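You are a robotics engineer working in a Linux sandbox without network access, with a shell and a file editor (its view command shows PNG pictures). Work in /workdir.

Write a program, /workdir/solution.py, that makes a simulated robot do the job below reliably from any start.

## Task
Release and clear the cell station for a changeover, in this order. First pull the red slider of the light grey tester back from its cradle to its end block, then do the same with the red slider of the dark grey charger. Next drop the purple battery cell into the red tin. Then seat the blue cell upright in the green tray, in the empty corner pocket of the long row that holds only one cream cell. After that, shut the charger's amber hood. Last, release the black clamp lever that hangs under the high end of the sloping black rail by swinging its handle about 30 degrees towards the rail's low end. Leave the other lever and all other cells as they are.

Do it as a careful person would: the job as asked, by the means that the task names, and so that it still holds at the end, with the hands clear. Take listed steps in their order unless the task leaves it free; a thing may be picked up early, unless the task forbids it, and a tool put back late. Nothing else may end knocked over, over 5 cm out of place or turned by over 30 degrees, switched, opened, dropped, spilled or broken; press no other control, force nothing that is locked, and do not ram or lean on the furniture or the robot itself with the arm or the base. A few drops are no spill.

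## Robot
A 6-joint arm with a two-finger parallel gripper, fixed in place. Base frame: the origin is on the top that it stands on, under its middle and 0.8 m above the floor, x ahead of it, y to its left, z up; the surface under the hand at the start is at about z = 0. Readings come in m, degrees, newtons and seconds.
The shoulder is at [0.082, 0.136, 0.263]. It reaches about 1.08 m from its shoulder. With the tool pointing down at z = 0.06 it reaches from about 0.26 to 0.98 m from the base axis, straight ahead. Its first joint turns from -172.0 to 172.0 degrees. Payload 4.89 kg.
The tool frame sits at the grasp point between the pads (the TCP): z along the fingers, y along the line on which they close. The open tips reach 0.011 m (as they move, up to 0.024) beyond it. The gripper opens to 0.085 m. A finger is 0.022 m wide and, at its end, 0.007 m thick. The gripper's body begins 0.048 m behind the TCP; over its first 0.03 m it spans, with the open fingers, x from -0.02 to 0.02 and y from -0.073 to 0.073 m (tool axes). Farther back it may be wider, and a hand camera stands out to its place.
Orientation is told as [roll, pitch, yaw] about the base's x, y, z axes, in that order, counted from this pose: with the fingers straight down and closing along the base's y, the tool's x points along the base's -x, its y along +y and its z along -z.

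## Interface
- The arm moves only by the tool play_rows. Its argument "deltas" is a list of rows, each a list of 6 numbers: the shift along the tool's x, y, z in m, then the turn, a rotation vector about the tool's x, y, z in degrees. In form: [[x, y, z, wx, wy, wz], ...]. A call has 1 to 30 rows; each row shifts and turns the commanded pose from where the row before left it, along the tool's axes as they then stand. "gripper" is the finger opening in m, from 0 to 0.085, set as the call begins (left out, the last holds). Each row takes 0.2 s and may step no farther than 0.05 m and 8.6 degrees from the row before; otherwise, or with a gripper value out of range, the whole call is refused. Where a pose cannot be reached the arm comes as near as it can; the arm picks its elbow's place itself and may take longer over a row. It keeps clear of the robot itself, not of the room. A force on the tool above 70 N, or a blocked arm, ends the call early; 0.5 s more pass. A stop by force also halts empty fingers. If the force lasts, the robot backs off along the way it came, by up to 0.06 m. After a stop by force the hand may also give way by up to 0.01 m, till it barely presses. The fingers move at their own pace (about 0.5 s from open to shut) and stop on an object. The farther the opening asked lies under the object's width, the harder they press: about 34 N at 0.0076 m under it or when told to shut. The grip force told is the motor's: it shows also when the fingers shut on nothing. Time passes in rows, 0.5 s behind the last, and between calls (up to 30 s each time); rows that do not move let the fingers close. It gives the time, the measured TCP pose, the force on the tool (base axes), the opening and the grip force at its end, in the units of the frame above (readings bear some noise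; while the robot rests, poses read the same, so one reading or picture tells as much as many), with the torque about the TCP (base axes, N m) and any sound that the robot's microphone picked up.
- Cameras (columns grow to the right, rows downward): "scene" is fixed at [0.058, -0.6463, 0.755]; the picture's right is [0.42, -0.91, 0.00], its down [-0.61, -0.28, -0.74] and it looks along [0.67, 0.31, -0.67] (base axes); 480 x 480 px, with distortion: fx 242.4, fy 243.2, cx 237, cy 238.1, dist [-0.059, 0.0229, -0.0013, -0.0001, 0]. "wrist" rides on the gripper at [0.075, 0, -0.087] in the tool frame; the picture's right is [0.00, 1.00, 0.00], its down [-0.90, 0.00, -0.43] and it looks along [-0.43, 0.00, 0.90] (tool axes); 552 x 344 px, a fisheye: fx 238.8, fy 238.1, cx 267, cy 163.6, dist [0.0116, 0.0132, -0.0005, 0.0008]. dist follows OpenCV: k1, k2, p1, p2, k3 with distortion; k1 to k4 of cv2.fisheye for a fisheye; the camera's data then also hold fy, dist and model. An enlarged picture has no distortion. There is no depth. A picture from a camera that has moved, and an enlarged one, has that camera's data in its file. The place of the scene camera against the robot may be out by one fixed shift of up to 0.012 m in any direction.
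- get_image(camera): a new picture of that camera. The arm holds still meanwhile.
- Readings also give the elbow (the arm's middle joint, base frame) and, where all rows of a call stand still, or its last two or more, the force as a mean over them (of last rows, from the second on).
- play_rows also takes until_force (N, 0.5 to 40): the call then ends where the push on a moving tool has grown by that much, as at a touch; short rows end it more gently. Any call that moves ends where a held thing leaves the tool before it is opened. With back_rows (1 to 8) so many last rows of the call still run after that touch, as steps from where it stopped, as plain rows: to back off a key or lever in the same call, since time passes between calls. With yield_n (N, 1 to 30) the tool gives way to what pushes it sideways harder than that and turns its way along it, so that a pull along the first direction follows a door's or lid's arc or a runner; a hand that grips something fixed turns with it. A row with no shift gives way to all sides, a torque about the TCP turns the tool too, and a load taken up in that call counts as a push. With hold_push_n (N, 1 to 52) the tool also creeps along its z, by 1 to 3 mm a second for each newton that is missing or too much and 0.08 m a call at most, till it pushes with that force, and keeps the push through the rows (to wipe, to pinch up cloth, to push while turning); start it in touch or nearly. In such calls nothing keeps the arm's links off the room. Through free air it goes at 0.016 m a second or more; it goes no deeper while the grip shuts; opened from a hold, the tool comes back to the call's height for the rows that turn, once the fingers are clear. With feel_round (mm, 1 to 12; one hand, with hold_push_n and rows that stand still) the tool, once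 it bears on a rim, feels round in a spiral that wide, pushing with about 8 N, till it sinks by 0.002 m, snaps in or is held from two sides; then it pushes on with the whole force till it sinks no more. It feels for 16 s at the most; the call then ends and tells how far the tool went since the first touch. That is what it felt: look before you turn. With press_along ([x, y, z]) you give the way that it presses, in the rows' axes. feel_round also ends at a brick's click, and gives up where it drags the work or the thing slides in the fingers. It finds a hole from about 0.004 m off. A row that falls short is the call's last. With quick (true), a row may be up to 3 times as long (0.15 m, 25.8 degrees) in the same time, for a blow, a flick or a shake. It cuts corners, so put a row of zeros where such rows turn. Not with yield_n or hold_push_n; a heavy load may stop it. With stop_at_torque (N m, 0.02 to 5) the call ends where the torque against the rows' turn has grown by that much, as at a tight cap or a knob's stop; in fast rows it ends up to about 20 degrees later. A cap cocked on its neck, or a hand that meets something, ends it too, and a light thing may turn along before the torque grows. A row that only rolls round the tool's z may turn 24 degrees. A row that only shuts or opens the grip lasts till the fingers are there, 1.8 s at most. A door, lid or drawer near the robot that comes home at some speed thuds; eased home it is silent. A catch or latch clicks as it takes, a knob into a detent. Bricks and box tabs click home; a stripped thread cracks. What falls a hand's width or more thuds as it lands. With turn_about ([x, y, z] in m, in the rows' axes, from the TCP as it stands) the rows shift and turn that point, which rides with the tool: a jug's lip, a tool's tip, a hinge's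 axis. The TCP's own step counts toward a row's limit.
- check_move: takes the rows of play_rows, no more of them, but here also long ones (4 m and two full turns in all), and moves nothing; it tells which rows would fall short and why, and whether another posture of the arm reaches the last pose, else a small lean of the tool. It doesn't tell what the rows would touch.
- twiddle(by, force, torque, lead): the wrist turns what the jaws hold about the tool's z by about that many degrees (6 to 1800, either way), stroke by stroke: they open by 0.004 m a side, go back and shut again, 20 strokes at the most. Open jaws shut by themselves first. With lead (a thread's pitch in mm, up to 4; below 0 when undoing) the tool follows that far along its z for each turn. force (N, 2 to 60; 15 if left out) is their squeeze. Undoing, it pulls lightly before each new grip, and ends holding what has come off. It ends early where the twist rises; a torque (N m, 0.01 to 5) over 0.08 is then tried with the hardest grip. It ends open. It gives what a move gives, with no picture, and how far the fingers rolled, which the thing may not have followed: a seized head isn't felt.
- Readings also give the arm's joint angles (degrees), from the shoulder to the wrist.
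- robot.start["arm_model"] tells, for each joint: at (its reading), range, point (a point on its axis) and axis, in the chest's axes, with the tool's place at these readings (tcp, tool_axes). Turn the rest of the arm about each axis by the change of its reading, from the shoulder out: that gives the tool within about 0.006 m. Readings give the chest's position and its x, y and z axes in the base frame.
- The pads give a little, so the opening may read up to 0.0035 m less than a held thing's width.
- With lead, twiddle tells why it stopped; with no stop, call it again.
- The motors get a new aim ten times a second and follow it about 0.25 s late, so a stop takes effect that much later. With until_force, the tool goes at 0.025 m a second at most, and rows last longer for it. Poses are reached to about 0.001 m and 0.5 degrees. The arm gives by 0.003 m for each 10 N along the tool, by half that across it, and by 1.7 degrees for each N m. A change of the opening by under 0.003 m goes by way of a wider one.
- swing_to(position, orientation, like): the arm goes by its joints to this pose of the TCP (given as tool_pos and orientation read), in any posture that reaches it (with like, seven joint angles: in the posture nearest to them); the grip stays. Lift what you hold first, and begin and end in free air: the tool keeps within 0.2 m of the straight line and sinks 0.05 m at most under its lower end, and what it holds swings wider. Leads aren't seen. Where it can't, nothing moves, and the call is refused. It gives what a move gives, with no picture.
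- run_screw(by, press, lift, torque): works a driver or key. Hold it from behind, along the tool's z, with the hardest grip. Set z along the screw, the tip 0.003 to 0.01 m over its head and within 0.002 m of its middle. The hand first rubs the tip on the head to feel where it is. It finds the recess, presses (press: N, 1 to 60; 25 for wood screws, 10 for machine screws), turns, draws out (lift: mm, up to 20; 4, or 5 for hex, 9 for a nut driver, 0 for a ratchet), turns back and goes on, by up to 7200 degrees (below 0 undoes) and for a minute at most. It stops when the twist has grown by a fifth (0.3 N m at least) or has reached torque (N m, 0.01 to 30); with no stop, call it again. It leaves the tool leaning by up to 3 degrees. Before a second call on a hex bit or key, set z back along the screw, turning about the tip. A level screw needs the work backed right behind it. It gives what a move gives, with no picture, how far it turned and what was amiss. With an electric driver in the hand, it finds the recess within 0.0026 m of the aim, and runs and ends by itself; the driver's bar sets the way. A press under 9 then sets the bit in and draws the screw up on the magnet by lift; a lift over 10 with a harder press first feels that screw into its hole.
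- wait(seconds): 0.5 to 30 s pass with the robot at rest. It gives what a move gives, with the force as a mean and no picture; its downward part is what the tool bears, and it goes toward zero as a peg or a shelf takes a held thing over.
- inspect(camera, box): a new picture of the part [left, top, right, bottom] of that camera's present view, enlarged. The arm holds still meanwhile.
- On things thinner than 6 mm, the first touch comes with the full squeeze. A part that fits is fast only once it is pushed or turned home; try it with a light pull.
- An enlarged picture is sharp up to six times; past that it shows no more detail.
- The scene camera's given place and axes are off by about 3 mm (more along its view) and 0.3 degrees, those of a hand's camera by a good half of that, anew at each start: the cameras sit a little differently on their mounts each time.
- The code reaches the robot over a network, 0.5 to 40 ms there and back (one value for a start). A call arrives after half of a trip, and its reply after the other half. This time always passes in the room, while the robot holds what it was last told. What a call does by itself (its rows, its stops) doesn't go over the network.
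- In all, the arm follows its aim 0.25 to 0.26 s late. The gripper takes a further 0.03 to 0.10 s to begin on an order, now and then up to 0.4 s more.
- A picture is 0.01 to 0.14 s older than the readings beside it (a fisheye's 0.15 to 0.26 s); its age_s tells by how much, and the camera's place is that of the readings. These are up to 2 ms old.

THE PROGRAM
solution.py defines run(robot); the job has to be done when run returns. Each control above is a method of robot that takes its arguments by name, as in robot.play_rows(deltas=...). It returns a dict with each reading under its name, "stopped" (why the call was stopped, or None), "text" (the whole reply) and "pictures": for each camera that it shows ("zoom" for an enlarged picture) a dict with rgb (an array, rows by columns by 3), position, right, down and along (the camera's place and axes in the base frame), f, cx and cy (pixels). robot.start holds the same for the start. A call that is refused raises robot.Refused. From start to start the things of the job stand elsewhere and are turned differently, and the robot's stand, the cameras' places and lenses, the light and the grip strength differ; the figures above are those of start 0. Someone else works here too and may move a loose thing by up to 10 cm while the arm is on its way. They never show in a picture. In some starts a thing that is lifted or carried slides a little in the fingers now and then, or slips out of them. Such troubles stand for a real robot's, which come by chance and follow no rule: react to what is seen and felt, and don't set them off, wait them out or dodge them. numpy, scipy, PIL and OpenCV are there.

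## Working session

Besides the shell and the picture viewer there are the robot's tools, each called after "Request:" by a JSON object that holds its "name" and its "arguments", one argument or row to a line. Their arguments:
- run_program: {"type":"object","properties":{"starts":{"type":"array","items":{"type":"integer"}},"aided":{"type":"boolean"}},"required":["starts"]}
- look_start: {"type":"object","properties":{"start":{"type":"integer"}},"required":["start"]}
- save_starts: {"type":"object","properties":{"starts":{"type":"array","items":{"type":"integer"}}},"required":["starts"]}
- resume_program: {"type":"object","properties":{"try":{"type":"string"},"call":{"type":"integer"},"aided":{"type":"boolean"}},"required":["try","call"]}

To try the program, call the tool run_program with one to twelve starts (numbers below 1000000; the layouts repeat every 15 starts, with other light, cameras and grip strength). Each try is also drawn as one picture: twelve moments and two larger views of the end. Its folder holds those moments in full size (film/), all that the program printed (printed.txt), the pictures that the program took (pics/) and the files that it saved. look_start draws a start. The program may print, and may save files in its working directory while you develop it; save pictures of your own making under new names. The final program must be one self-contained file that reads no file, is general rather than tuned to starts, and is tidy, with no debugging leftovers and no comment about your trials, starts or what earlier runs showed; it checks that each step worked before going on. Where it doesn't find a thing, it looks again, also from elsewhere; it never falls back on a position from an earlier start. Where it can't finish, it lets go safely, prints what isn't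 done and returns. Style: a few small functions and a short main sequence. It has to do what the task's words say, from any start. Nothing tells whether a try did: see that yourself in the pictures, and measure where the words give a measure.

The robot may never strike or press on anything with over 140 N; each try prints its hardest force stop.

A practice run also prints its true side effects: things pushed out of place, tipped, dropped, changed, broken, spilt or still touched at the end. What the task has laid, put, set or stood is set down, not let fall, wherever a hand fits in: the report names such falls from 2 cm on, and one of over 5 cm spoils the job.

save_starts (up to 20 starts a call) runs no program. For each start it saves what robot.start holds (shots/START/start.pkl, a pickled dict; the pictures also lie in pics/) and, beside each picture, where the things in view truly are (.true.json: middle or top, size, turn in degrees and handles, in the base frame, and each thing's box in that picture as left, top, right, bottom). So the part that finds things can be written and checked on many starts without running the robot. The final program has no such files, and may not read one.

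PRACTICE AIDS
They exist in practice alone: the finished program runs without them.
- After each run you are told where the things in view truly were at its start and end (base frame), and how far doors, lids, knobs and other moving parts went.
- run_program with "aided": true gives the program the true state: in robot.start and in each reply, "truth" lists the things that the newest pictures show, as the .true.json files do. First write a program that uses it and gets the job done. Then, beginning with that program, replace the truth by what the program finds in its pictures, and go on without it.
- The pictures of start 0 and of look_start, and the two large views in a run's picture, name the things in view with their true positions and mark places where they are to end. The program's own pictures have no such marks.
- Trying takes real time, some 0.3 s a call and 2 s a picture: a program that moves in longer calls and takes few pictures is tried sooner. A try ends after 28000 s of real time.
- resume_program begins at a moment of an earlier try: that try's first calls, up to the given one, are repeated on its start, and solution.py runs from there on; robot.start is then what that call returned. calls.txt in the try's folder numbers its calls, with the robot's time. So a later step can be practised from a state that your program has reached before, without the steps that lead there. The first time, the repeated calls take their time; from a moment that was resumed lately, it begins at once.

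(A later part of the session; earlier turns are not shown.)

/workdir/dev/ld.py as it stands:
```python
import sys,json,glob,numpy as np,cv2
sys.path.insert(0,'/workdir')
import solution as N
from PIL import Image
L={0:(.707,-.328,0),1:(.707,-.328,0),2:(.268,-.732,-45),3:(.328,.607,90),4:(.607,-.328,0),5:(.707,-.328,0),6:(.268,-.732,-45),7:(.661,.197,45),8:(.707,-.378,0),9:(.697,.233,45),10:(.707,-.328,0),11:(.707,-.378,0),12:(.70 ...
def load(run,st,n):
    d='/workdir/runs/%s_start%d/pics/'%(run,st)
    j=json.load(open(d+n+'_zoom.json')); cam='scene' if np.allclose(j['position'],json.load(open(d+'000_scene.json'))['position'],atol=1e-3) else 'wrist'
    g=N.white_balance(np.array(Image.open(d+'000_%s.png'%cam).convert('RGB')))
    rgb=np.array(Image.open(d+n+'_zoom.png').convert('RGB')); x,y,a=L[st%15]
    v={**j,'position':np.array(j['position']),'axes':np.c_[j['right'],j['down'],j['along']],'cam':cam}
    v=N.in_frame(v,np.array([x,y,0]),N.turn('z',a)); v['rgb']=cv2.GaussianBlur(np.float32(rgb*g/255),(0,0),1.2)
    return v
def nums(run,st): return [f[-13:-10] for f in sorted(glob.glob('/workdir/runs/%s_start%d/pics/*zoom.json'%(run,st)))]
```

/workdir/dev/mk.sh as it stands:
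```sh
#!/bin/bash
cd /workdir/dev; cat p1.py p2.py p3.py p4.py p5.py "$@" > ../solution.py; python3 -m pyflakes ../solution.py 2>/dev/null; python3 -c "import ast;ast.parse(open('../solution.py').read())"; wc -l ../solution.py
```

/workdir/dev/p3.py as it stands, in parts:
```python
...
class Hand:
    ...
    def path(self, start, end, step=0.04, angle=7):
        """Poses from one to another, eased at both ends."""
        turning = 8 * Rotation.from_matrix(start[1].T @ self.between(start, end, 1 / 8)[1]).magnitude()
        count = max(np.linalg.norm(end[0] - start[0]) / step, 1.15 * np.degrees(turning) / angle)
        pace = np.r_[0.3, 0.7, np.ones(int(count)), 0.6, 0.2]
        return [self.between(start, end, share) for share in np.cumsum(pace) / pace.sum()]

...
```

```bash
cd /workdir/runs; sed -n '/^station/,$p' 047_start317/log.txt | cut -c1-140; python3 - <<'E'
import sys; sys.path.insert(0,'/workdir/dev')
from ld import *
ns=nums('047',317)[-3:]
Image.fromarray(np.hstack([np.array(Image.open(f'/workdir/runs/047_start317/pics/{n}_zoom.png').convert('RGB').resize((400,400))) for n in ns[1:]])).save('/tmp/a.png')
E
```

```text
station [ 267.9 -732.3    0. ] -45.02 mount [-0.5  0.4  0. ] tester [-0.1  0.3 56. ] charger [-290.7   -3.4   56. ]
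  #23 t28 1 {'gripper': 0.03} [-270.2  -34.6  168.6] e [-0.5  0.3 -0.1] F [0.1 0.2 0. ] g 30.0 0.1 j -104 0 
  #24 t32 14  [-290.7  -32.4  221.5] e [ 0.3 -0.8 -0.8] F [-0.4  0.2  0. ] g 30.0 0.1 j -106 -61 
hood at lean 0
 look 8 run wrist
hood 80.0
  #26 t35 16  [-307.7 -116.4  172.1] e [-1.  -0.1 -0.5] F [ 0.7  0.1 -0.2] g 30.0 0.1 j -112 -83 
back 0 0.0
  #27 t39 16  [-290.1  -31.3  222.2] e [ 0.9  0.3 -0.1] F [-0.8 -0.1 -0.2] g 30.0 0.0 j -106 -61 
  #28 t40 4  [-291.1  -31.8  222. ] e [-0.1 -0.2 -0.3] F [-0.1  0.5  0.1] g 30.0 0.1 j -106 -61 
hood at lean 0
 look 9 run wrist
hood 80.0
  #30 t42 16  [-296.   -46.   213.9] e [22.7 70.4 41.3] F [0.2 0.6 0. ] g 30.0 0.0 j -108 -66 
  #31 t44 4 {'until_force': 5} [-266.8  -18.7  212.7] e [ 1.1  0.6 -1.2] F [-0.6  0.1  0.5] g 30.0 0.1 j -104 -66 
  #32 t47 13  [-318.9 -115.2  173.2] e [-0.2  1.2  0.6] F [0.7 0.3 0.5] g 30.0 0.0 j -113 -84 
back 0 -0.01
  #33 t50 16  [-297.4  -53.4  209.5] e [ -6.4 -21.8 -12.8] F [-0.1  0.4  1.2] g 30.0 0.1 j -109 -68 
  #34 t52 4 {'until_force': 5} [-270.4  -25.6  209.3] e [-1.7  1.1 -0.2] F [-0.6 -0.1 -0.7] g 30.0 0.1 j -105 -68 
  #35 t54 7  [-290.4  -31.3  222.5] e [0.6 0.3 0.2] F [-0.2  0.1  0.2] g 30.0 0.0 j -106 -62 
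  #36 t56 7  [-291.7  -31.5  222.6] e [-0.7  0.1  0.3] F [-0.   0.3 -0.7] g 30.0 0.1 j -99 -52 
hood at lean -20
 look 10 run wrist
hood 80.0
  #38 t60 15  [-307.  -116.4  171.9] e [-0.3 -0.1 -0.7] F [-0.4  0.1  0.3] g 30.0 0.1 j -112 -83 
back -20 0
  #39 t64 15  [-290.7  -31.1  222.7] e [0.3 0.5 0.4] F [-0.1 -1.1  0.8] g 30.0 0.1 j -99 -52 
```

View /tmp/a.png

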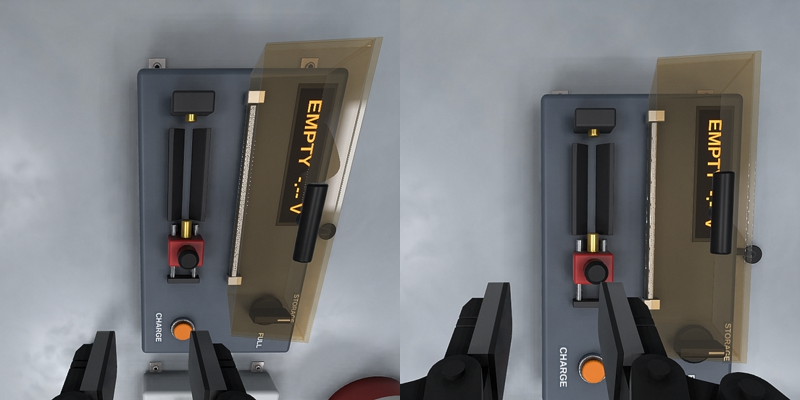

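```bash
cd /workdir/dev && ./mk.sh && wc -l ../solution.py && awk 'length>120' ../solution.py | head; python3 -m py_compile ../solution.py && echo ok; ls ../runs | tail -5
```

```text
920 ../solution.py
920 ../solution.py
ok
045_start314
045_start317
046_start317
047_start317
log.txt
```

```bash
cd /workdir && cat solution.py | sed -n 1,420p
```

```text
"""Releases and clears the cell station: two sliders, two cells, the hood and the clamp lever.

Lengths are in m, angles in degrees. Once the station is found, all places are told in its frame: the origin
lies on the bench under the tester's slider, x is the way the sliders are pulled, y points to the back.
"""
from contextlib import suppress
from itertools import permutations, product

import cv2
import numpy as np
from scipy.ndimage import map_coordinates
from scipy.optimize import least_squares
from scipy.spatial.distance import pdist
from scipy.spatial.transform import Rotation

X, _, UP = np.eye(3)
FINGERS_DOWN = np.diag([-1.0, 1.0, -1.0])
TIP = 0.022  # from the TCP to the ends of the shut fingers
WRIST = 0.26  # from the TCP back to the middle of the wrist
CRUISE = 0.175  # the least height at which the hand crosses the bench
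OPEN, WIDE = 0.042, 0.085  # the opening that goes round a knob or a cell, and the widest

# Hue, its tolerance and the least saturation.
COLOURS = {"red": (2, 15, 0.33), "orange": (26, 10, 0.4), "green": (135, 25, 0.25),
           "blue": (197, 24, 0.21), "purple": (312, 32, 0.09)}

# The build of the equipment.
SLIDERS = {"tester": np.array([0, 0, 0.056]), "charger": np.array([-0.291, -0.004, 0.056])}
BUTTONS = {"orange": np.array([-0.209, -0.002, 0.047]), "green": np.array([0.021, 0.081, 0.047])}
HOOD_HINGE, LEVER_HUB = np.array([-0.331, 0.040, 0.045]), np.array([0.305, 0.280, 0.23])
SLIDER_SIZE, SLIDER_TRAVEL, KNOB_HEIGHT, HOOD_TRAVEL = (0.0195, 0.0255, 0.019), 0.013, 0.076, 80
CELL_RADIUS, CELL_LENGTH, CAP_RADIUS, TIN_RADIUS, TIN_HEIGHT = 0.0105, 0.07, 0.0078, 0.057, 0.095
TRAY_SIZE, TRAY_TOP = (0.079, 0.155, 0.026), 0.026
POCKET_PITCH, POCKET_RADIUS, POCKET_FLOOR = 0.038, 0.012, 0.003
FIXTURES = {  # two opposite corners of each
    "bench": [(-2, -2, -1), (2, 2, 0)],
    "tester": [(-0.13, -0.04, 0), (0.045, 0.11, 0.047)], "tester cradle": [(-0.11, -0.015, 0), (0.03, 0.015, 0.066)],
    "charger": [(-0.42, -0.04, 0), (-0.18, 0.115, 0.05)], "charger cradle": [(-0.4, -0.02, 0), (-0.26, 0.01, 0.066)],
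    "hood": [(-0.42, 0.035, 0), (-0.245, 0.105, 0.147)], "feed and panel": [(0.19, -0.02, 0), (0.7, 0.17, 0.08)],
    "pillar": [(0.138, 0.276, 0), (0.265, 0.404, 0.45)], "rail": [(0.16, 0.29, 0.24), (0.8, 0.42, 0.45)],
    "post and pane": [(-0.112, 0.472, 0), (-0.072, 0.9, 1.2)], "post foot": [(-0.125, 0.39, 0), (0.02, 0.9, 0.04)],
    "cable": [(0.12, 0.29, 0.224), (0.25, 0.305, 0.236)], "cable bend": [(0.086, 0.3, 0.205), (0.125, 0.335, 0.234)],
    "cable fall": [(0.088, 0.33, 0.07), (0.13, 0.415, 0.215)], "cable end": [(0.05, 0.4, 0), (0.11, 0.46, 0.08)],
    "cabinet": [(-0.6, 0.587, 0), (-0.227, 0.9, 0.28)]}
# The middles of the parts of the bench that are searched for loose things.
ZONES = np.array([(-0.15, -0.13, 0), (0.08, 0.1, 0), (-0.15, 0.24, 0), (0.15, -0.13, 0),
                  (-0.2, 0.38, 0), (-0.38, -0.12, 0), (-0.33, 0.2, 0)])
FREE_SPOTS = np.array([(-0.1, -0.15, 0), (-0.22, -0.15, 0), (0.02, -0.15, 0)])


class Unfinished(Exception):
    """A step cannot be done."""


class Slipped(Exception):
    """The cell has left the fingers."""


# ---- Geometry

def unit(v):
    return np.asarray(v, float) / np.linalg.norm(v)


def apart(a, b):
    """The level distance between two places."""
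    return np.hypot(a[0] - b[0], a[1] - b[1])


def wrap(angle):
    return (angle + 180) % 360 - 180


def bearing(v):
    return np.degrees(np.arctan2(v[1], v[0]))


def turn(axes, angles):
    return Rotation.from_euler(axes, angles, degrees=True).as_matrix()


def facing(heading, lean=0.0, roll=0.0):
    """The tool's axes: fingers down, then leaned towards the heading and rolled about it."""
    return turn("yxz", [-lean, roll, heading]) @ FINGERS_DOWN


def way_to(pos, rot, behind=0.0, above=0.0):
    """A pose to set out from, behind or above a goal, and that goal."""
    return [(pos - behind * rot[:, 2] + above * UP, rot), (pos, rot)]


def raised(pos, rot, height=CRUISE):
    return pos + max(0, height - pos[2]) * UP, rot


def hood_handle(angle):
    return HOOD_HINGE + turn("x", -angle) @ [0, -0.0916, 0.0273]


def lever_tip(angle):
    return LEVER_HUB + turn("y", -angle) @ [0.004, -0.014, -0.0725]


def ring(radius, z=0.0):
    angles = np.linspace(0, 2 * np.pi, 32, endpoint=False)
    return np.c_[radius * np.cos(angles), radius * np.sin(angles), np.full(32, z)]


def block(size):
    return np.array(list(product((-0.5, 0.5), repeat=3))) * size


def placed(points, pose):
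    """A shape's points at a pose: x, y, z, the bearing and the tilt from upright."""
    return points @ turn("yz", [pose[4], pose[3]]).T + pose[:3]


def axis_of(cell):
    """The way from a cell's foot to its cap."""
    return placed(UP, cell) - cell[:3]


CELL = np.r_[ring(CELL_RADIUS, -CELL_LENGTH / 2), ring(CELL_RADIUS, CELL_LENGTH / 2)]
CAP = CELL_LENGTH / 2 * UP
TIN = np.r_[ring(TIN_RADIUS, TIN_HEIGHT), ring(0.95 * TIN_RADIUS, 0.5 * TIN_HEIGHT)]  # the part above its label
TRAY = block(TRAY_SIZE) + TRAY_TOP / 2 * UP
POCKETS = np.array([[(x * POCKET_PITCH, y * POCKET_PITCH, TRAY_TOP) for y in (-1.5, -0.5, 0.5, 1.5)]
                    for x in (-0.5, 0.5)])


# ---- Seeing

def project(view, points):
    x, y, z = np.moveaxis((points - view["position"]) @ view["axes"], -1, 0)
    off = np.hypot(x, y) + 1e-9
    scale = np.arctan2(off, z) / off if view.get("model") == "fisheye" else 1 / np.maximum(z, 1e-3)
    return np.stack([view["cx"] + view["f"] * scale * x, view["cy"] + view["f"] * scale * y], -1)


def ray(view, pixel):
    return view["axes"] @ [pixel[0] - view["cx"], pixel[1] - view["cy"], view["f"]]


def at_height(view, pixel, z):
    way = ray(view, pixel)
    share = (z - view["position"][2]) / way[2]
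    return view["position"] + way * (share if share > 0 else 1)


def sample(image, view, points):
    u, v = np.moveaxis(project(view, points), -1, 0)
    return map_coordinates(image, [v, u], output=float, order=1)


def in_frame(view, origin, axes):
    return {**view, "position": (view["position"] - origin) @ axes, "axes": axes.T @ view["axes"]}


def white_balance(rgb):
    """The gains that make a picture's light greys neutral."""
    pixels = rgb.reshape(-1, 3).astype(float)
    top = pixels.max(1)
    grey = np.median(pixels[(top >= np.percentile(top, 40)) & (pixels.min(1) >= 0.75 * top)], axis=0)
    return grey.mean() / grey


def mask(view, colour):
    hue, tolerance, least = COLOURS[colour]
    h, s, v = cv2.split(cv2.cvtColor(view["rgb"], cv2.COLOR_RGB2HSV))
    return np.uint8((abs(wrap(h - hue)) < tolerance) & (s > least) & (s * v > 0.2 * least * np.percentile(v, 90)))


def off_edge(view, pixels):
    return ((pixels > 1) & (pixels < np.array(view["rgb"].shape[1::-1]) - 2)).all(-1)


def patches(view, colour, z, smallest, largest, speck=3, whole=True):
    """The outline and the place (at height z) of each patch of a colour whose width lies within the bounds."""
    disc = cv2.getStructuringElement(cv2.MORPH_ELLIPSE, (speck, speck))
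    solid = cv2.morphologyEx(mask(view, colour), cv2.MORPH_OPEN, disc)
    solid = cv2.morphologyEx(solid, cv2.MORPH_CLOSE, np.ones((speck + 2, speck + 2)))
    for contour in cv2.findContours(solid, cv2.RETR_EXTERNAL, cv2.CHAIN_APPROX_NONE)[0]:
        place = at_height(view, cv2.minEnclosingCircle(contour)[0], z)
        distance = np.linalg.norm(place - view["position"])
        span = pdist([unit(ray(view, pixel)) for pixel in cv2.convexHull(contour)[:, 0]]).max(initial=0)
        if distance < 2 and smallest < span * distance < largest and (off_edge(view, contour).all() or not whole):
            yield contour[:, 0], place


def fit(view, outline, shape, guess, spread, sides=slice(None)):
    """Lays a shape's silhouette over an outline, or some sides of it; spread tells how free each number of the pose is.

    Gives the misfit (in mm, less in a coarse picture) and the pose.
    """
    ways = ring(1)[sides, :2].T
    ways = ways[:, off_edge(view, outline[(outline @ ways).argmax(0)])]
    if ways.shape[1] < 10:
        return np.inf, None
    seen = (outline @ ways).max(0)
    guess, spread = np.array(guess, float), np.array(spread, float)
    mm = 1000 * np.linalg.norm(guess[:3] - view["position"]) / view["f"]

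    def gaps(change):
        return mm * ((project(view, placed(shape, guess + change * spread)) @ ways).max(0) - seen)

    def errors(change):
        gap = gaps(change)
        return np.r_[gap / (0.25 + gap ** 2) ** 0.25, change]

    change = least_squares(errors, np.zeros(5), method="lm", max_nfev=300).x
    return (abs(gaps(change)).mean() + (change ** 2).sum() / 64) / (1 + mm), guess + change * spread


def best_fit(fits, limit):
    misfit, pose = min(fits, key=lambda f: f[0], default=(limit, None))
    return pose if misfit < limit else None


def see_slider(view, near):
    return best_fit((fit(view, outline, block(SLIDER_SIZE), [*place, 0, 0], [0.1, 0.1, 1e-5, 1, 0.01])
                     for outline, place in patches(view, "red", near[2], 0.02, 0.05, 9)
                     if apart(place, near) < 0.035), 2)


def groove(view, cell, end):
    """How plainly one end of a lying cell shows the crimp that runs round it below its cap."""
    side = ring(CELL_RADIUS)[np.argsort(placed(ring(1), cell) @ (view["position"] - cell[:3]))[-9:]]
    heights = end * np.linspace(0.0287, 0.0322, 15)
    light = np.log(sample(view["rgb"][..., 1], view, placed(side + np.outer(heights, UP)[:, None], cell)) + 0.02)
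    return abs(light[6:] + light[:-6] - 2 * light[3:-3]).mean()


def see_cell(view, colour):
    """The pose of a cell. It is taken to stand on the bench unless it plainly lies, or rests on something else."""
    fits = []
    for outline, place in patches(view, colour, CELL_LENGTH / 2, 0.015, 0.095):
        if apart(place, SLIDERS["charger"] / 2) < 0.6:
            for (way, tilt), aloft in product(((0, 0), (0, 90), (60, 90), (120, 90)), (0, 1)):
                height = (CELL_RADIUS if tilt else CELL_LENGTH / 2) + 0.035 * aloft
                guess = at_height(view, project(view, place), height)
                spread = [0.1, 0.1, 0.01 if aloft else 1e-4, 100, 5 if aloft and tilt else 0.01]
                misfit, pose = fit(view, outline, CELL, [*guess, way, tilt], spread)
                if tilt and groove(view, pose, -1) > groove(view, pose, 1):
                    pose[3:] = pose[3] + 180, 180 - pose[4]
                fits.append((misfit + 0.2 * (tilt > 0) + 0.6 * aloft, pose))
    return best_fit(fits, 1.8)


def see_tin(view):
    return best_fit((fit(view, outline, TIN, [*place[:2], 0, 0, 0], [0.1, 0.1, 2e-4, 0.01, 0.01])
                     for outline, place in patches(view, "red", 0.8 * TIN_HEIGHT, 0.09, 0.2, whole=False)), 8)


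def see_tray(view):
    return best_fit((fit(view, outline, TRAY, [*place[:2], 0, way, 0], [0.1, 0.1, 1e-5, 100, 0.01])
                     for outline, place in patches(view, "green", TRAY_TOP, 0.12, 0.25) for way in (0, 60, 120)), 5)


def see_empty(view, tray):
    """Which pockets, by long row, hold no cream cell."""
    mouths = placed(POCKETS, tray)[:, :, None] + ring(0.006)
    return sample(mask(view, "green") | mask(view, "blue"), view, mouths).mean(-1) > 0.5


def dark_discs(view, circles, shifts):
    """The shift at which pairs of circles best part a dark inside from a lighter outside."""
    light = np.log(view["rgb"][..., 1] + 0.02)
    inside, outside = (sample(light, view, circle.reshape(-1, 3) + shifts[:, None]) for circle in circles)
    return shifts[np.clip(outside - inside, -0.3, 0.3).sum(1).argmax()]


def see_rim(view, tray, pocket):
    """Places a pocket exactly, by the rims of it and its neighbours."""
    near = np.array([p for p in placed(POCKETS, tray).reshape(-1, 3) if apart(p, pocket) < 1.5 * POCKET_PITCH])
    shifts = np.array(list(product(np.linspace(-0.006, 0.006, 49), np.linspace(-0.006, 0.006, 49), [0])))
    return pocket + dark_discs(view, [near[:, None] + ring(POCKET_RADIUS + d) for d in (-0.0006, 0.0006)], shifts)


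def see_held(view, held):
    """The pose of the blue cell in the fingers: its cap tells how far it has slid, its foot how it has swung."""
    shifts = np.array([[0, aside, 0] - down * axis_of(held)
                       for aside, down in product(np.linspace(-0.002, 0.002, 9), np.linspace(-0.004, 0.018, 67))])
    circles = [placed(ring(CAP_RADIUS + d) + CAP, held) for d in (-0.0006, 0.0006)]
    cap = placed(CAP, held) + dark_discs(view, circles, shifts)
    pose = best_fit((fit(view, outline, CELL - CAP, [*cap, *held[3:]], [1e-4, 0.003, 1e-4, 0.01, 10], slice(18, 31))
                     for outline, _ in patches(view, "blue", held[2], 0.03, 0.13)), 2)
    return held if pose is None else np.r_[placed(-CAP, pose), pose[3:]]


def rod_contrast(view, start, end, radius, channel):
    """How much darker a picture's channel is along a rod than on both sides of it, and than beyond both ends."""
    side = radius * unit(np.cross(end - start, start - view["position"]))
    line = start + np.outer([-0.28, 1.28, *np.linspace(0, 1, 15)], end - start)
    lines = line + np.multiply.outer([-1.5, 1.5, -0.6, 0, 0.6], side)[:, None]
    light = np.log(sample(view["rgb"][..., channel], view, lines) + 0.04)
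    return np.array([light[:2, 2:].mean(1).min(), light[2:, :2].mean(0).min()]) - light[2:, 2:].mean()


def see_hood(view):
    """The angle by which the hood stands open, or None. Its handle stands out best in red light."""
    def contrast(angle):
        return rod_contrast(view, hood_handle(angle) - 0.016 * X, hood_handle(angle) + 0.016 * X, 0.0052, 0).mean()

    best = max(np.arange(-4, 90, 0.5), key=contrast)
    return min(best, HOOD_TRAVEL) if contrast(best) > 0.25 else None


def see_lever(views):
    """The lever's angle and its hub's shift along the rail, or None."""
    def contrast(angle, shift):
        tip = lever_tip(angle) + shift * X
        neck = tip + 0.75 * (LEVER_HUB - lever_tip(angle))
        return np.mean([rod_contrast(view, neck, tip, 0.0048, 1)[0] for view in views])

    best = max(product(range(-10, 46, 2), np.linspace(-0.012, 0.012, 25)), key=lambda pose: contrast(*pose))
    return best if contrast(*best) > 0.2 else None


LOOSE = {"purple cell": (CELL, lambda view: see_cell(view, "purple")), "tin": (TIN, see_tin),
         "blue cell": (CELL, lambda view: see_cell(view, "blue")), "tray": (TRAY * [1, 1, 2.8], see_tray)}


# ---- The hand

class Hand:
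    """The gripper with the cameras, and what it knows of the things round it."""

    def __init__(self, robot):
        self.robot, self.origin, self.axes = robot, np.zeros(3), np.eye(3)
        self.base = np.array(robot.start["arm_model"]["point"][0])
        self.obstacles, self.seen = {"bench": FIXTURES["bench"]}, {}
        self.held = None  # the pose of the held cell in the tool's frame
        self.read(robot.start)
        self.aim = self.pos, self.rot
        self.lenses = {name: {**p, "axes": np.c_[p["right"], p["down"], p["along"]], "gains": white_balance(p["rgb"])}
                       for name, p in robot.start["pictures"].items()}
        self.lenses["wrist"] = in_frame(self.lenses["wrist"], self.pos, self.rot)
        self.mount_error = np.zeros(3)

    def read(self, reply):
        self.pos = (reply["tool_pos"] - self.origin) @ self.axes
        self.rot = self.axes.T @ turn("xyz", reply["orientation"]) @ FINGERS_DOWN
        self.gap = reply["finger_gap"]

    def shift_frame(self, origin, axes):
        self.origin, self.axes = self.origin + self.axes @ origin, self.axes @ axes
        self.base = (self.base - origin) @ axes
        self.pos, self.rot = (self.pos - origin) @ axes, axes.T @ self.rot
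        self.aim = (self.aim[0] - origin) @ axes, axes.T @ self.aim[1]

    def look(self, point, radius, camera="wrist"):
        """An enlarged picture of what lies round a point."""
        lens = self.lenses[camera]
        target = (point - self.pos) @ self.rot if camera == "wrist" else self.origin + self.axes @ point
        size = np.array(lens["rgb"].shape[1::-1])
        half = np.clip(lens["f"] * radius / np.linalg.norm(target - lens["position"]), 40, size.min() / 2)
        middle = np.clip(project(lens, target), half, size - half)
        box = [int(v) for v in (*(middle - half), *(middle + half))]
        p = self.robot.inspect(camera=camera, box=box)["pictures"]["zoom"]
        view = in_frame({**p, "axes": np.c_[p["right"], p["down"], p["along"]]}, self.origin, self.axes)
        view["rgb"] = cv2.GaussianBlur(np.float32(p["rgb"] * lens["gains"] / 255), (0, 0), 1.2)
        if camera == "wrist":
            view["position"] -= self.rot @ self.mount_error
        return view

    def ahead(self, pos):
        """The heading at which the wrist is untwisted."""
        return bearing(pos[:3] - self.base) - np.degrees(np.arcsin(min(1, 0.134 / apart(pos, self.base))))

    def twist(self, pos, rot):
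        return wrap(bearing(rot[:, 1]) - 90 - self.ahead(pos))

    def all_round(self, point, leans):
        return [facing(self.ahead(point) + twist, lean) for twist in range(-150, 151, 15) for lean in leans]

    def upright_lean(self):
        """The lean at which the held cell hangs upright."""
        return wrap(self.held[4] - 180)

    def faces(self, rot):
        return Rotation.from_matrix(self.rot.T @ rot).magnitude() < np.radians(5)

    def between(self, start, end, share):
        """A pose on the line between two; the wrist turns the way that keeps it off its stops."""
        (p0, r0), (p1, r1) = start, end
        h0, h1 = (self.ahead(p) + self.twist(p, r) for p, r in (start, end))
        level = turn("z", -h0) @ r0
        tilt = Rotation.from_matrix(level.T @ turn("z", -h1) @ r1).as_rotvec()
        rot = turn("z", h0 + share * (h1 - h0)) @ level @ Rotation.from_rotvec(share * tilt).as_matrix()
        return p0 + share * (p1 - p0), rot

    def path(self, start, end, step=0.04, angle=7):
        """Poses from one to another, eased at both ends."""
        turning = 8 * Rotation.from_matrix(start[1].T @ self.between(start, end, 1 / 8)[1]).magnitude()
        count = max(np.linalg.norm(end[0] - start[0]) / step, 1.15 * np.degrees(turning) / angle)
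        pace = np.r_[0.3, 0.7, np.ones(int(count)), 0.6, 0.2]
        return [self.between(start, end, share) for share in np.cumsum(pace) / pace.sum()]

    def rows(self, poses):
        return [np.r_[(p1 - p0) @ r0, Rotation.from_matrix(r0.T @ r1).as_rotvec(degrees=True)].tolist()
                for (p0, r0), (p1, r1) in zip([self.aim, *poses], poses)]

    def follow(self, poses, **options):
        """Goes through the poses, as far as the arm gets. Tells whether something stopped it."""
        for first in range(0, len(poses), 30):
            part = poses[first:first + 30]
            reply = self.robot.play_rows(deltas=self.rows(part), **options)
            self.read(self.robot.wait(seconds=0.5) if self.held is not None and reply["stopped"] else reply)
            astray = reply["stopped"] or np.linalg.norm(self.pos - part[-1][0]) > 0.008
            self.aim = self.between(part[-1], (self.pos, self.rot), 1 if astray else 0.25)
            if self.held is not None and self.gap < CELL_RADIUS:
                self.held = None
                raise Slipped
            if astray:
                break
        return bool(reply["stopped"])

    def move(self, pos, rot=None):
        goal = pos, self.aim[1] if rot is None else rot
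        for _ in range(4):
```

```bash
cd /workdir && cat solution.py | sed -n 420,920p
```

```text
        for _ in range(4):
            if self.follow(self.path(self.aim, goal)):
                raise Unfinished("the hand was stopped on its way")
            if np.linalg.norm(self.pos - pos) < 0.008:
                return
            self.swing_forward()
        raise Unfinished("a place is out of reach")

    def swing_forward(self):
        """Swings a little to the robot's front, if there is room: that gets the elbow round the robot's own stand."""
        swing = turn("z", -4 * np.sign(self.axes[1] @ (self.pos - self.base)))
        poses = self.path(self.aim, (self.base + swing @ (self.pos - self.base), swing @ self.rot))
        if all(self.clearances(p, r, self.gap).min() > 0.03 for p, r in poses):
            self.follow(poses, until_force=5)

    def feel(self, pos, force=5, step=0.005):
        """Goes slowly towards a place. Tells whether a touch ended the move."""
        return self.follow(self.path(self.aim, (pos, self.aim[1]), step), until_force=force)

    def grip(self, gap):
        self.follow([self.aim], gripper=gap)

    def release(self, by=0.02):
        self.held = None
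        self.grip(min(self.gap + by, WIDE))

    def back_off(self, distance):
        self.move(self.aim[0] - distance * self.rot[:, 2])

    def avoid(self, name, points):
        self.obstacles[name] = [points.min(0) * [1, 1, 0], points.max(0)]

    def clearances(self, pos, rot, gap):
        """The distances from the obstacles to balls that stand for the hand, its load and the wrist."""
        balls = [(0, side * (gap / 2 + out), z, radius) for side in (-1, 1)
                 for out, z, radius in ((0, 0.01, 0.01), (0.008, -0.018, 0.014), (0.018, -0.05, 0.022))]
        balls += [(0, 0, -0.1, 0.042), (0, 0, -0.15, 0.042), (0, 0, -0.24, 0.055),
                  (0.083, 0, -0.1, 0.026), (-0.04, 0, -0.11, 0.022)]
        across = turn("z", self.ahead(pos - WRIST * rot[:, 2]))[:, 1] @ rot
        joint = 0.1 * unit(np.cross(across, UP)) - WRIST * UP
        balls += [(*joint, 0.055), (*(joint - 0.134 * across), 0.06)]
        if self.held is not None:
            balls += [(*p, CELL_RADIUS) for p in placed(np.outer([-0.025, 0, 0.025], UP), self.held)]
        balls, boxes = np.array(balls), np.array(list(self.obstacles.values()))
        middles = (pos + balls[:, :3] @ rot.T)[:, None]
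        rounding = np.outer([name == "tin" for name in self.obstacles], [TIN_RADIUS, TIN_RADIUS, 0])
        x, y, z = np.moveaxis(middles - np.clip(middles, boxes[:, 0] + rounding, boxes[:, 1] - rounding), -1, 0)
        return np.hypot(np.maximum(np.hypot(x, y) - rounding[:, 0], 0), z) - balls[:, 3:]

    def reaches(self, poses):
        rows = self.rows(self.path(self.aim, poses[0], 0.5, 90) + poses[1:])
        return "every row is in reach" in self.robot.check_move(deltas=rows)["text"]

    def choose(self, ways, gap=OPEN):
        """Of several ways, the roomiest and easiest that the arm reaches, or None."""
        def cost(way):
            (start, _), (pos, rot) = way
            room = np.min([self.clearances(p, rot, gap) for p in np.linspace(start, pos, 6)], axis=0)
            if room.min() < -0.002 or abs(self.twist(pos, rot)) > 160:
                return np.inf
            stretch = max(0, apart(pos - WRIST * rot[:, 2], self.base) - 0.78)
            return ((np.maximum(0.02 - room, 0) / 0.01) ** 2).sum() + (stretch / 0.04) ** 2 \
                + 5 * (1 + rot[2, 2]) + (self.twist(pos, rot) / 120) ** 2 - 0.4 * self.faces(rot)

        ranked = sorted(zip(map(cost, ways), ways), key=lambda pair: pair[0])
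        return next((way for price, way in ranked if price < np.inf and self.reaches([raised(*way[0]), *way])), None)

    def travel(self, pos, rot):
        """Goes up, across and down, no higher than the obstacles ask for."""
        ends = [self.aim, (pos, rot)]
        margin = np.minimum(0.025, np.minimum(*(self.clearances(p, r, self.gap) for p, r in ends)) - 0.003)
        for height in (0 if apart(pos, self.pos) < 0.04 else CRUISE, CRUISE, 0.2, 0.235):
            way = [raised(*end, height) for end in ends]
            if all((self.clearances(p, r, self.gap) > margin).all() for p, r in self.path(*way, 0.02)):
                break
        for p, r in way:
            if min(np.linalg.norm(p - self.aim[0]), np.linalg.norm(p - pos)) > 0.005:
                self.move(p, r)
        self.move(pos, rot)


# ---- Finding

def needed(found, lack):
    if found is None:
        raise Unfinished(lack)
    return found


def frame_of(tester, charger):
    return tester * [1, 1, 0], turn("z", bearing(charger - tester) - bearing(SLIDERS["charger"]))


def make_room(hand, rise=0.0):
    """Feels the hand a step towards the frame's origin, or aside if that way is tight, barred or out of reach."""
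    def cost(goal):
        room = [hand.clearances(p, hand.rot, hand.gap).min() for p in np.linspace(start, goal, 10)]
        return np.hypot(*goal[:2]) - 8 * np.minimum(room, 0.06).mean()

    start = hand.pos
    for goal in sorted(start + ring(0.1, rise), key=cost):
        if hand.reaches([(goal, hand.rot)]):
            if not hand.feel(goal):
                return
            hand.move(start)


def spot_station(hand):
    """The station's rough frame: two red sliders, told apart by the buttons on their housings."""
    spots = {colour: [] for colour in ("red", *BUTTONS)}
    for _ in range(3):
        for camera, side in product(("scene", "wrist"), (-30, 0, -65, 35, 70)):
            view = hand.look(turn("z", side) @ [0.65, 0, 0], 0.35, camera)
            for colour, found in spots.items():
                found += [place for _, place in patches(view, colour, 0.056 if colour == "red" else 0.047, 0.008, 0.05)]
            for tester, charger in permutations(spots["red"], 2):
                origin, axes = frame_of(tester, charger)
                if apart(origin + axes @ SLIDERS["charger"], charger) < 0.02 and all(
                        any(apart(origin + axes @ place, spot) < 0.02 for spot in spots[colour])
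                        for colour, place in BUTTONS.items()):
                    return origin, axes
        make_room(hand, 0.06)
    raise Unfinished("the tester and the charger are not to be seen")


def sight_slider(hand, name, twists=range(-150, 151, 15)):
    """A slider's place, seen from straight above it or, failing that, aslant."""
    home = SLIDERS[name]
    for lean in (-20, -8, 5):
        turns = [facing(hand.ahead(home) + twist, lean) for twist in twists]
        way = hand.choose([way_to(home - 0.12 * rot[:, 2], rot) for rot in turns], hand.gap)
        if way is not None:
            hand.travel(*way[0])
            slider = see_slider(hand.look(home, 0.05), home)
            if slider is not None:
                return slider[:3]
    raise Unfinished(f"the {name}'s slider is not to be seen")


def observe(hand, name, view):
    """Looks for a loose thing in a picture and notes where it is."""
    shape, see = LOOSE[name]
    pose = see(view)
    if pose is not None:
        hand.seen[name] = pose
        hand.avoid(name, placed(shape, pose))
    return pose


def survey(hand):
    """Notes the loose things that the scene camera shows."""
    for zone in ZONES:
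        if unseen := LOOSE.keys() - hand.seen.keys():
            view = hand.look(zone, 0.26, "scene")
            for name in unseen:
                observe(hand, name, view)


def find_station(hand):
    """Sets the station's frame. Two looks at one slider from different sides also tell the wrist camera's error."""
    hand.shift_frame(*spot_station(hand))
    hand.obstacles.update(FIXTURES)
    survey(hand)
    make_room(hand)
    (first, before), (second, after) = ((sight_slider(hand, "tester", [twist]), hand.rot) for twist in (80, -80))
    hand.mount_error[:2] = np.linalg.solve((before - after)[:2, :2], (first - second)[:2])
    hand.shift_frame(*frame_of(second - after @ hand.mount_error, sight_slider(hand, "charger")))
    survey(hand)


def way_over(hand, place, offset):
    """A way to a viewpoint from which a place lies at that offset, in the tool's axes."""
    return hand.choose([way_to(place - rot @ offset, rot) for rot in hand.all_round(place, (0, 20))], hand.gap)


def search(hand, name):
    """Sightings of a loose thing, zone by zone from where it last was: by the scene camera, and from above."""
    zones = sorted(ZONES, key=lambda zone: apart(zone, hand.seen.get(name, hand.pos)))
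    for camera, zone in [("scene", zones[0]), *product(("wrist", "scene"), zones)]:
        if camera == "wrist":
            way = way_over(hand, zone, [0.02, 0, 0.27])
            if way is None:
                continue
            hand.travel(*way[0])
        if observe(hand, name, hand.look(zone, 0.26, camera)) is not None:
            yield hand.seen[name]


def close_in(hand, name, plan, radius):
    """Follows a loose thing till it is seen from the start of the way that plan gives for it.

    Gives the thing's pose, that way and the last picture.
    """
    sightings, found, view = search(hand, name), hand.seen.get(name), None
    for _ in range(12):
        if found is None:
            found, view = needed(next(sightings, None), f"the {name} is not to be seen within reach"), None
        way = plan(found)
        if way is None and view is None:
            way = way_over(hand, found[:3] * [1, 1, 0], [0.07, 0, 0.17])
        if way is None:
            found = None
        elif view is not None and np.linalg.norm(way[0][0] - hand.pos) < 0.01 and hand.faces(way[0][1]):
            return found, way, view
        else:
            hand.travel(*way[0])
            view = hand.look(placed(LOOSE[name][0], found).mean(0), radius)
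            if name == "purple cell":
                observe(hand, "blue cell", view)
            found = observe(hand, name, view)
    raise Unfinished(f"the {name} cannot be reached")


# ---- The steps

def pull_slider(hand, name):
    """Pulls a slider by its knob till the end block is felt, and looks how far it has come."""
    hand.grip(OPEN)
    now = start = sight_slider(hand, name)
    for _ in range(3):
        knob = np.r_[now[:2], KNOB_HEIGHT]
        ways = [way_to(knob - 0.017 * rot[:, 2], rot, 0.04) for rot in hand.all_round(knob, (0, 10, -10))]
        outside, (pos, _) = needed(hand.choose(ways), "there is no way to the slider")
        hand.travel(*outside)
        hand.feel(pos)
        hand.grip(0.01)
        at_end = hand.gap > 0.012 and hand.feel(hand.aim[0] + 0.022 * X, 10, 0.002)
        hand.grip(OPEN)
        hand.back_off(0.04)
        now = sight_slider(hand, name)
        if at_end and now[0] - start[0] > 0.75 * SLIDER_TRAVEL:
            return
    raise Unfinished("the slider does not come to its end block")


def way_to_cell(hand, name, cell):
    """A standing cell is taken from above; a fallen one aslant from its cap's end, or else across or by its ends."""
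    def grips(sides, leans, shifts):
        turns = [facing(cell[3] + side, lean) for side in sides for lean in leans]
        return [way_to(cell[:3] + shift * np.cross(rot[:, 1], UP) + 0.016 * rot[:, 2] / rot[2, 2], rot, 0.08)
                for rot in turns for shift in shifts]

    hand.obstacles.pop(name, None)
    if cell[4] < 45:
        return hand.choose([way_to(cell[:3] + 0.029 * UP, rot, 0.07) for rot in hand.all_round(cell, (0, 20, 35, -20))])
    return (hand.choose(grips([0], (-30, -45), [0.008]) + grips([180], (30, 45), [-0.008]))
            or hand.choose(grips((0, 180), (0, -30, 30), (0, -0.015, 0.015)))
            or hand.choose(grips((90, 270), (0, -20, 20), (0, -0.005, 0.005)), WIDE))


def pick_up(hand, name):
    """Grips a cell, notes how it sits in the fingers and lifts it."""
    for _ in range(3):
        hand.grip(OPEN)
        cell, (outside, (pos, rot)), _ = close_in(hand, name, lambda cell: way_to_cell(hand, name, cell), 0.09)
        axis = axis_of(cell) @ rot
        if abs(axis[1]) > 0.5:
            hand.grip(WIDE)
        hand.move(*outside)
        if not hand.feel(pos, 4):
            hand.grip(0)
            if hand.gap > 1.5 * CELL_RADIUS:
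                middle = (cell[:3] - hand.pos) @ hand.rot * [1, 0, 1]
                hand.held = np.r_[middle, (90, 90) if abs(axis[1]) > 0.5 else (0, bearing(axis[[2, 0]]))]
                del hand.seen[name]
                return hand.move(hand.aim[0] + 0.03 * UP)
            hand.grip(OPEN)
        hand.move(*outside)
    raise Unfinished(f"the {name} cannot be gripped")


def set_down(hand):
    """Stands the held cell on a free spot or, if the grip does not allow that, lays it there, cap to the robot."""
    def way(lean, height):
        return hand.choose([way_to(spot + height * UP - rot @ hand.held[:3], rot, above=0.06)
                            for spot in FREE_SPOTS for rot in hand.all_round(spot, [lean])
                            if (rot @ axis_of(hand.held)) @ (unit(hand.base - spot) + UP) > 0.5])

    lean = hand.upright_lean()
    outside, (pos, _) = needed(way(lean, CELL_LENGTH / 2) or way(lean - 90 * np.sign(lean), CELL_RADIUS),
                               "there is no free spot for the cell")
    hand.travel(*outside)
    hand.feel(pos - 0.005 * UP, 3, 0.003)
    hand.release()
    hand.back_off(0.07)


def over_tin(hand):
    """Takes the hand above the tin. Gives what close_in gives."""
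    def plan(tin):
        hand.obstacles.pop("tin", None)
        load = np.zeros(3) if hand.held is None else hand.held[:3]
        way = hand.choose([way_to(tin[:3] - rot @ load * [0.5, 0.5, 0] + 0.076 * UP, rot, above=0.114)
                           for rot in hand.all_round(tin, (0, 15, 30))])
        hand.avoid("tin", placed(TIN, tin))
        return way

    return close_in(hand, "tin", plan, 0.11)


def put_in_tin(hand):
    """Lowers the held cell into the tin, with the knuckles above the rim. One held by its ends is set down instead."""
    if hand.gap > OPEN:
        return set_down(hand)
    for _ in range(3):
        _, (outside, (pos, _)), _ = over_tin(hand)
        hand.move(*outside)
        hand.feel(pos, 4)
        if hand.pos[2] < TIN_HEIGHT + 0.01:
            hand.release(0.01)
        hand.move(*outside)
        if hand.held is None:
            return
    raise Unfinished("the cell does not go into the tin")


def is_in_tin(hand):
    tin, _, view = over_tin(hand)
    return any(apart(place, tin) < TIN_RADIUS for _, place in patches(view, "purple", 0.03, 0.015, 0.095))


def over_tray(hand):
    """Takes the hand above the tray. Gives the tray's pose, which pockets are empty and the picture."""
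    def plan(tray):
        turns = [facing(tray[3] + side, lean) for side in (0, 180) for lean in (0, 12, 24)]
        return hand.choose([way_to(tray[:3] + TRAY_TOP * UP - rot @ [0.045, 0, 0.16], rot) for rot in turns])

    tray, _, view = close_in(hand, "tray", plan, 0.13)
    empty = see_empty(view, tray)
    hand.avoid("tray", placed(TRAY, tray))
    if not empty.all():
        hand.avoid("cream cells", np.vstack([pocket + CELL + 0.012 * UP for pocket in placed(POCKETS, tray)[~empty]]))
    return tray, empty, view


def put_in_tray(hand):
    """Seats the held cell. One that is held aslant or across is set down instead, to be gripped anew."""
    def foot():
        return placed(-CELL_LENGTH / 2 * UP, hand.held)

    def is_seated():
        return (hand.pos + hand.rot @ foot())[2] < TRAY_TOP / 2

    for _ in range(4):
        if abs(hand.upright_lean()) > 40:
            return set_down(hand)
        tray, empty, _ = over_tray(hand)
        pockets = placed(POCKETS, tray)
        corners = [pockets[row, end] for row in (0, 1) for end in (0, 3) if empty[row].sum() == 3 and empty[row, end]]
        if len(corners) != 1:
            continue
        del hand.obstacles["tray"]
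        floor = np.r_[corners[0][:2], POCKET_FLOOR]
        ways = [way_to(floor - rot @ foot(), rot, above=0.085) for rot in hand.all_round(floor, [hand.upright_lean()])]
        outside, (pos, rot) = needed(hand.choose(ways), "there is no way to the pocket")
        hand.travel(*outside)
        hand.feel(pos + 0.04 * UP, 4)
        again = see_tray(hand.look(tray[:3] + TRAY_TOP * UP, 0.14))
        view = hand.look(hand.pos + hand.rot @ hand.held[:3], 0.06)
        hand.held = see_held(in_frame(view, hand.pos, hand.rot), hand.held)
        upright = apart(*placed(np.array([CAP, -CAP]), hand.held) @ hand.rot.T) < 0.004
        if upright and again is not None and apart(again, tray) < 0.008:
            rim = see_rim(view, tray, corners[0])
            hand.move(rim + 0.01 * UP - hand.rot @ foot())
            hand.feel(hand.aim[0] - 0.042 * UP, 4, 0.003)
            if not is_seated():
                hand.follow([hand.aim] * 5, hold_push_n=8, feel_round=5, press_along=(-UP @ hand.rot).tolist())
            if is_seated():
                hand.release()
                return hand.back_off(0.06)
        hand.move(*outside)
    raise Unfinished("the cell does not go into its pocket")


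def is_in_tray(hand):
    """Whether the blue cell stands in a corner pocket of the row whose middle pockets are empty."""
    tray, empty, view = over_tray(hand)
    showing = np.r_[ring(CELL_RADIUS), ring(CELL_RADIUS, POCKET_FLOOR + CELL_LENGTH - TRAY_TOP)]
    cell = best_fit((fit(view, outline, showing, [*place[:2], TRAY_TOP, 0, 0], [0.1, 0.1, 2e-4, 0.01, 0.01])
                     for outline, place in patches(view, "blue", 0.05, 0.015, 0.08)), 1.8)
    pockets = placed(POCKETS, tray)
    return cell is not None and any(apart(cell, pockets[row, end]) < 0.008 and empty[row, 1:3].all()
                                    for row in (0, 1) for end in (0, 3))


def deliver(hand, name, put, arrived):
    """Takes a cell to where it belongs, and fetches it anew if it does not arrive."""
    for _ in range(8):
        try:
            pick_up(hand, name)
            put(hand)
        except Slipped:
            print(f"The {name} slipped out of the fingers.")
            hand.grip(OPEN)
        if arrived(hand):
            return
    raise Unfinished(f"the {name} does not stay where it belongs")


def on_handle(angle, lean, behind=0.0):
    """The pose in which the fingers lie on both sides of the hood's handle, their corners short of its wall."""
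    rot = facing(0, lean, 68 - 0.75 * angle)
    corner = 0.011 * np.tan(np.radians(abs(lean)))
    return hood_handle(angle) - (TIP - 0.005 + corner + behind) * rot[:, 2], rot


def sight_hood(hand):
    for offset in (0, 0.04, -0.03):
        above = hood_handle(0) + [0.04, 0.02 + offset, 0.15]
        way = hand.choose([way_to(above, facing(0, lean)) for lean in (0, -20, -35)])
        if way is not None:
            hand.travel(*way[0])
            angle = see_hood(hand.look(hood_handle(40), 0.09))
            if angle is not None:
                return angle
    raise Unfinished("the hood's handle is not to be seen")


def shut_hood(hand):
    """Leads the hood down by its handle till it bears on the charger."""
    def in_reach(lean):
        return hand.reaches([on_handle(angle, lean, 0.06), on_handle(angle / 2, lean), on_handle(-8, lean, 0.06)])

    def lead(start, end, rows, **options):
        is_there = np.linalg.norm(hand.pos - on_handle(start, lean)[0]) < 0.008
        return is_there and hand.follow([on_handle(a, lean) for a in np.linspace(start, end, rows)], **options)

    angle = sight_hood(hand)
    for _ in range(3):
        lean = needed(next(filter(in_reach, (0, -20, -35, -45)), None), "there is no way to the hood")
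        hand.grip(0.03)
        hand.travel(*on_handle(angle, lean, 0.06))
        hand.feel(on_handle(angle, lean)[0])
        hand.grip(0.014)
        lead(angle, min(angle, 8), 20)
        bears = lead(min(angle, 8), -9, 30, until_force=12)
        home = hand.pos[2] < on_handle(1.5, lean)[0][2]
        hand.move(hand.aim[0] + 0.001 * UP - 0.05 * hand.rot[:, 2])
        angle = sight_hood(hand)
        if home and angle < (12 if bears else 6):
            return
    raise Unfinished("the hood does not stay shut")


def release_lever(hand):
    """Pushes the lever's handle to its stop with the shut fingers, and looks at its angle from two sides."""
    rot = facing(40, 60)
    beside = lever_tip(0) + [-0.026, 0.01, 0.008]
    stands = [(lever_tip(0) + [-0.07, -0.155, 0.07], facing(50, 55)), (beside - 0.13 * rot[:, 2], rot)]

    def sight(order):
        hand.grip(WIDE)
        views = []
        for pose in order:
            hand.travel(*pose)
            views.append(hand.look((LEVER_HUB + lever_tip(16)) / 2, 0.08))
        return needed(see_lever(views), "the lever is not to be seen")

    _, shift = sight(stands)
    for _ in range(3):
        hand.travel(*stands[1])
        hand.grip(0)
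        if not hand.feel(beside + shift * X - TIP * rot[:, 2], 5, 0.01):
            hand.feel(hand.aim[0] + [0.058, 0, 0.008], 14, 0.003)
            hand.move(hand.aim[0] - [0.012, 0, 0.002])
        hand.move(*stands[1])
        if sight(stands[::-1])[0] >= 28:
            return
    raise Unfinished("the lever does not swing far enough")


def let_go(hand):
    """Sets a held cell down and draws the hand away."""
    with suppress(Unfinished, Slipped):
        if hand.held is not None:
            return set_down(hand)
    with suppress(Unfinished):
        hand.release()
        if hand.pos[2] < 0.2:
            hand.back_off(0.07)


STEPS = [("find the station", find_station),
         ("pull back the tester's slider", lambda hand: pull_slider(hand, "tester")),
         ("pull back the charger's slider", lambda hand: pull_slider(hand, "charger")),
         ("drop the purple cell into the tin", lambda hand: deliver(hand, "purple cell", put_in_tin, is_in_tin)),
         ("seat the blue cell in the tray", lambda hand: deliver(hand, "blue cell", put_in_tray, is_in_tray)),
         ("shut the hood", shut_hood),
         ("release the lever", release_lever)]


def run(robot):
    hand = Hand(robot)
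    for index, (_, step) in enumerate(STEPS):
        try:
            step(hand)
        except (Unfinished, robot.Refused) as trouble:
            let_go(hand)
            print(f"Stopped: {trouble}. Not done: " + "; ".join(name for name, _ in STEPS[index:]) + ".")
            return
    print("All steps are done.")
```

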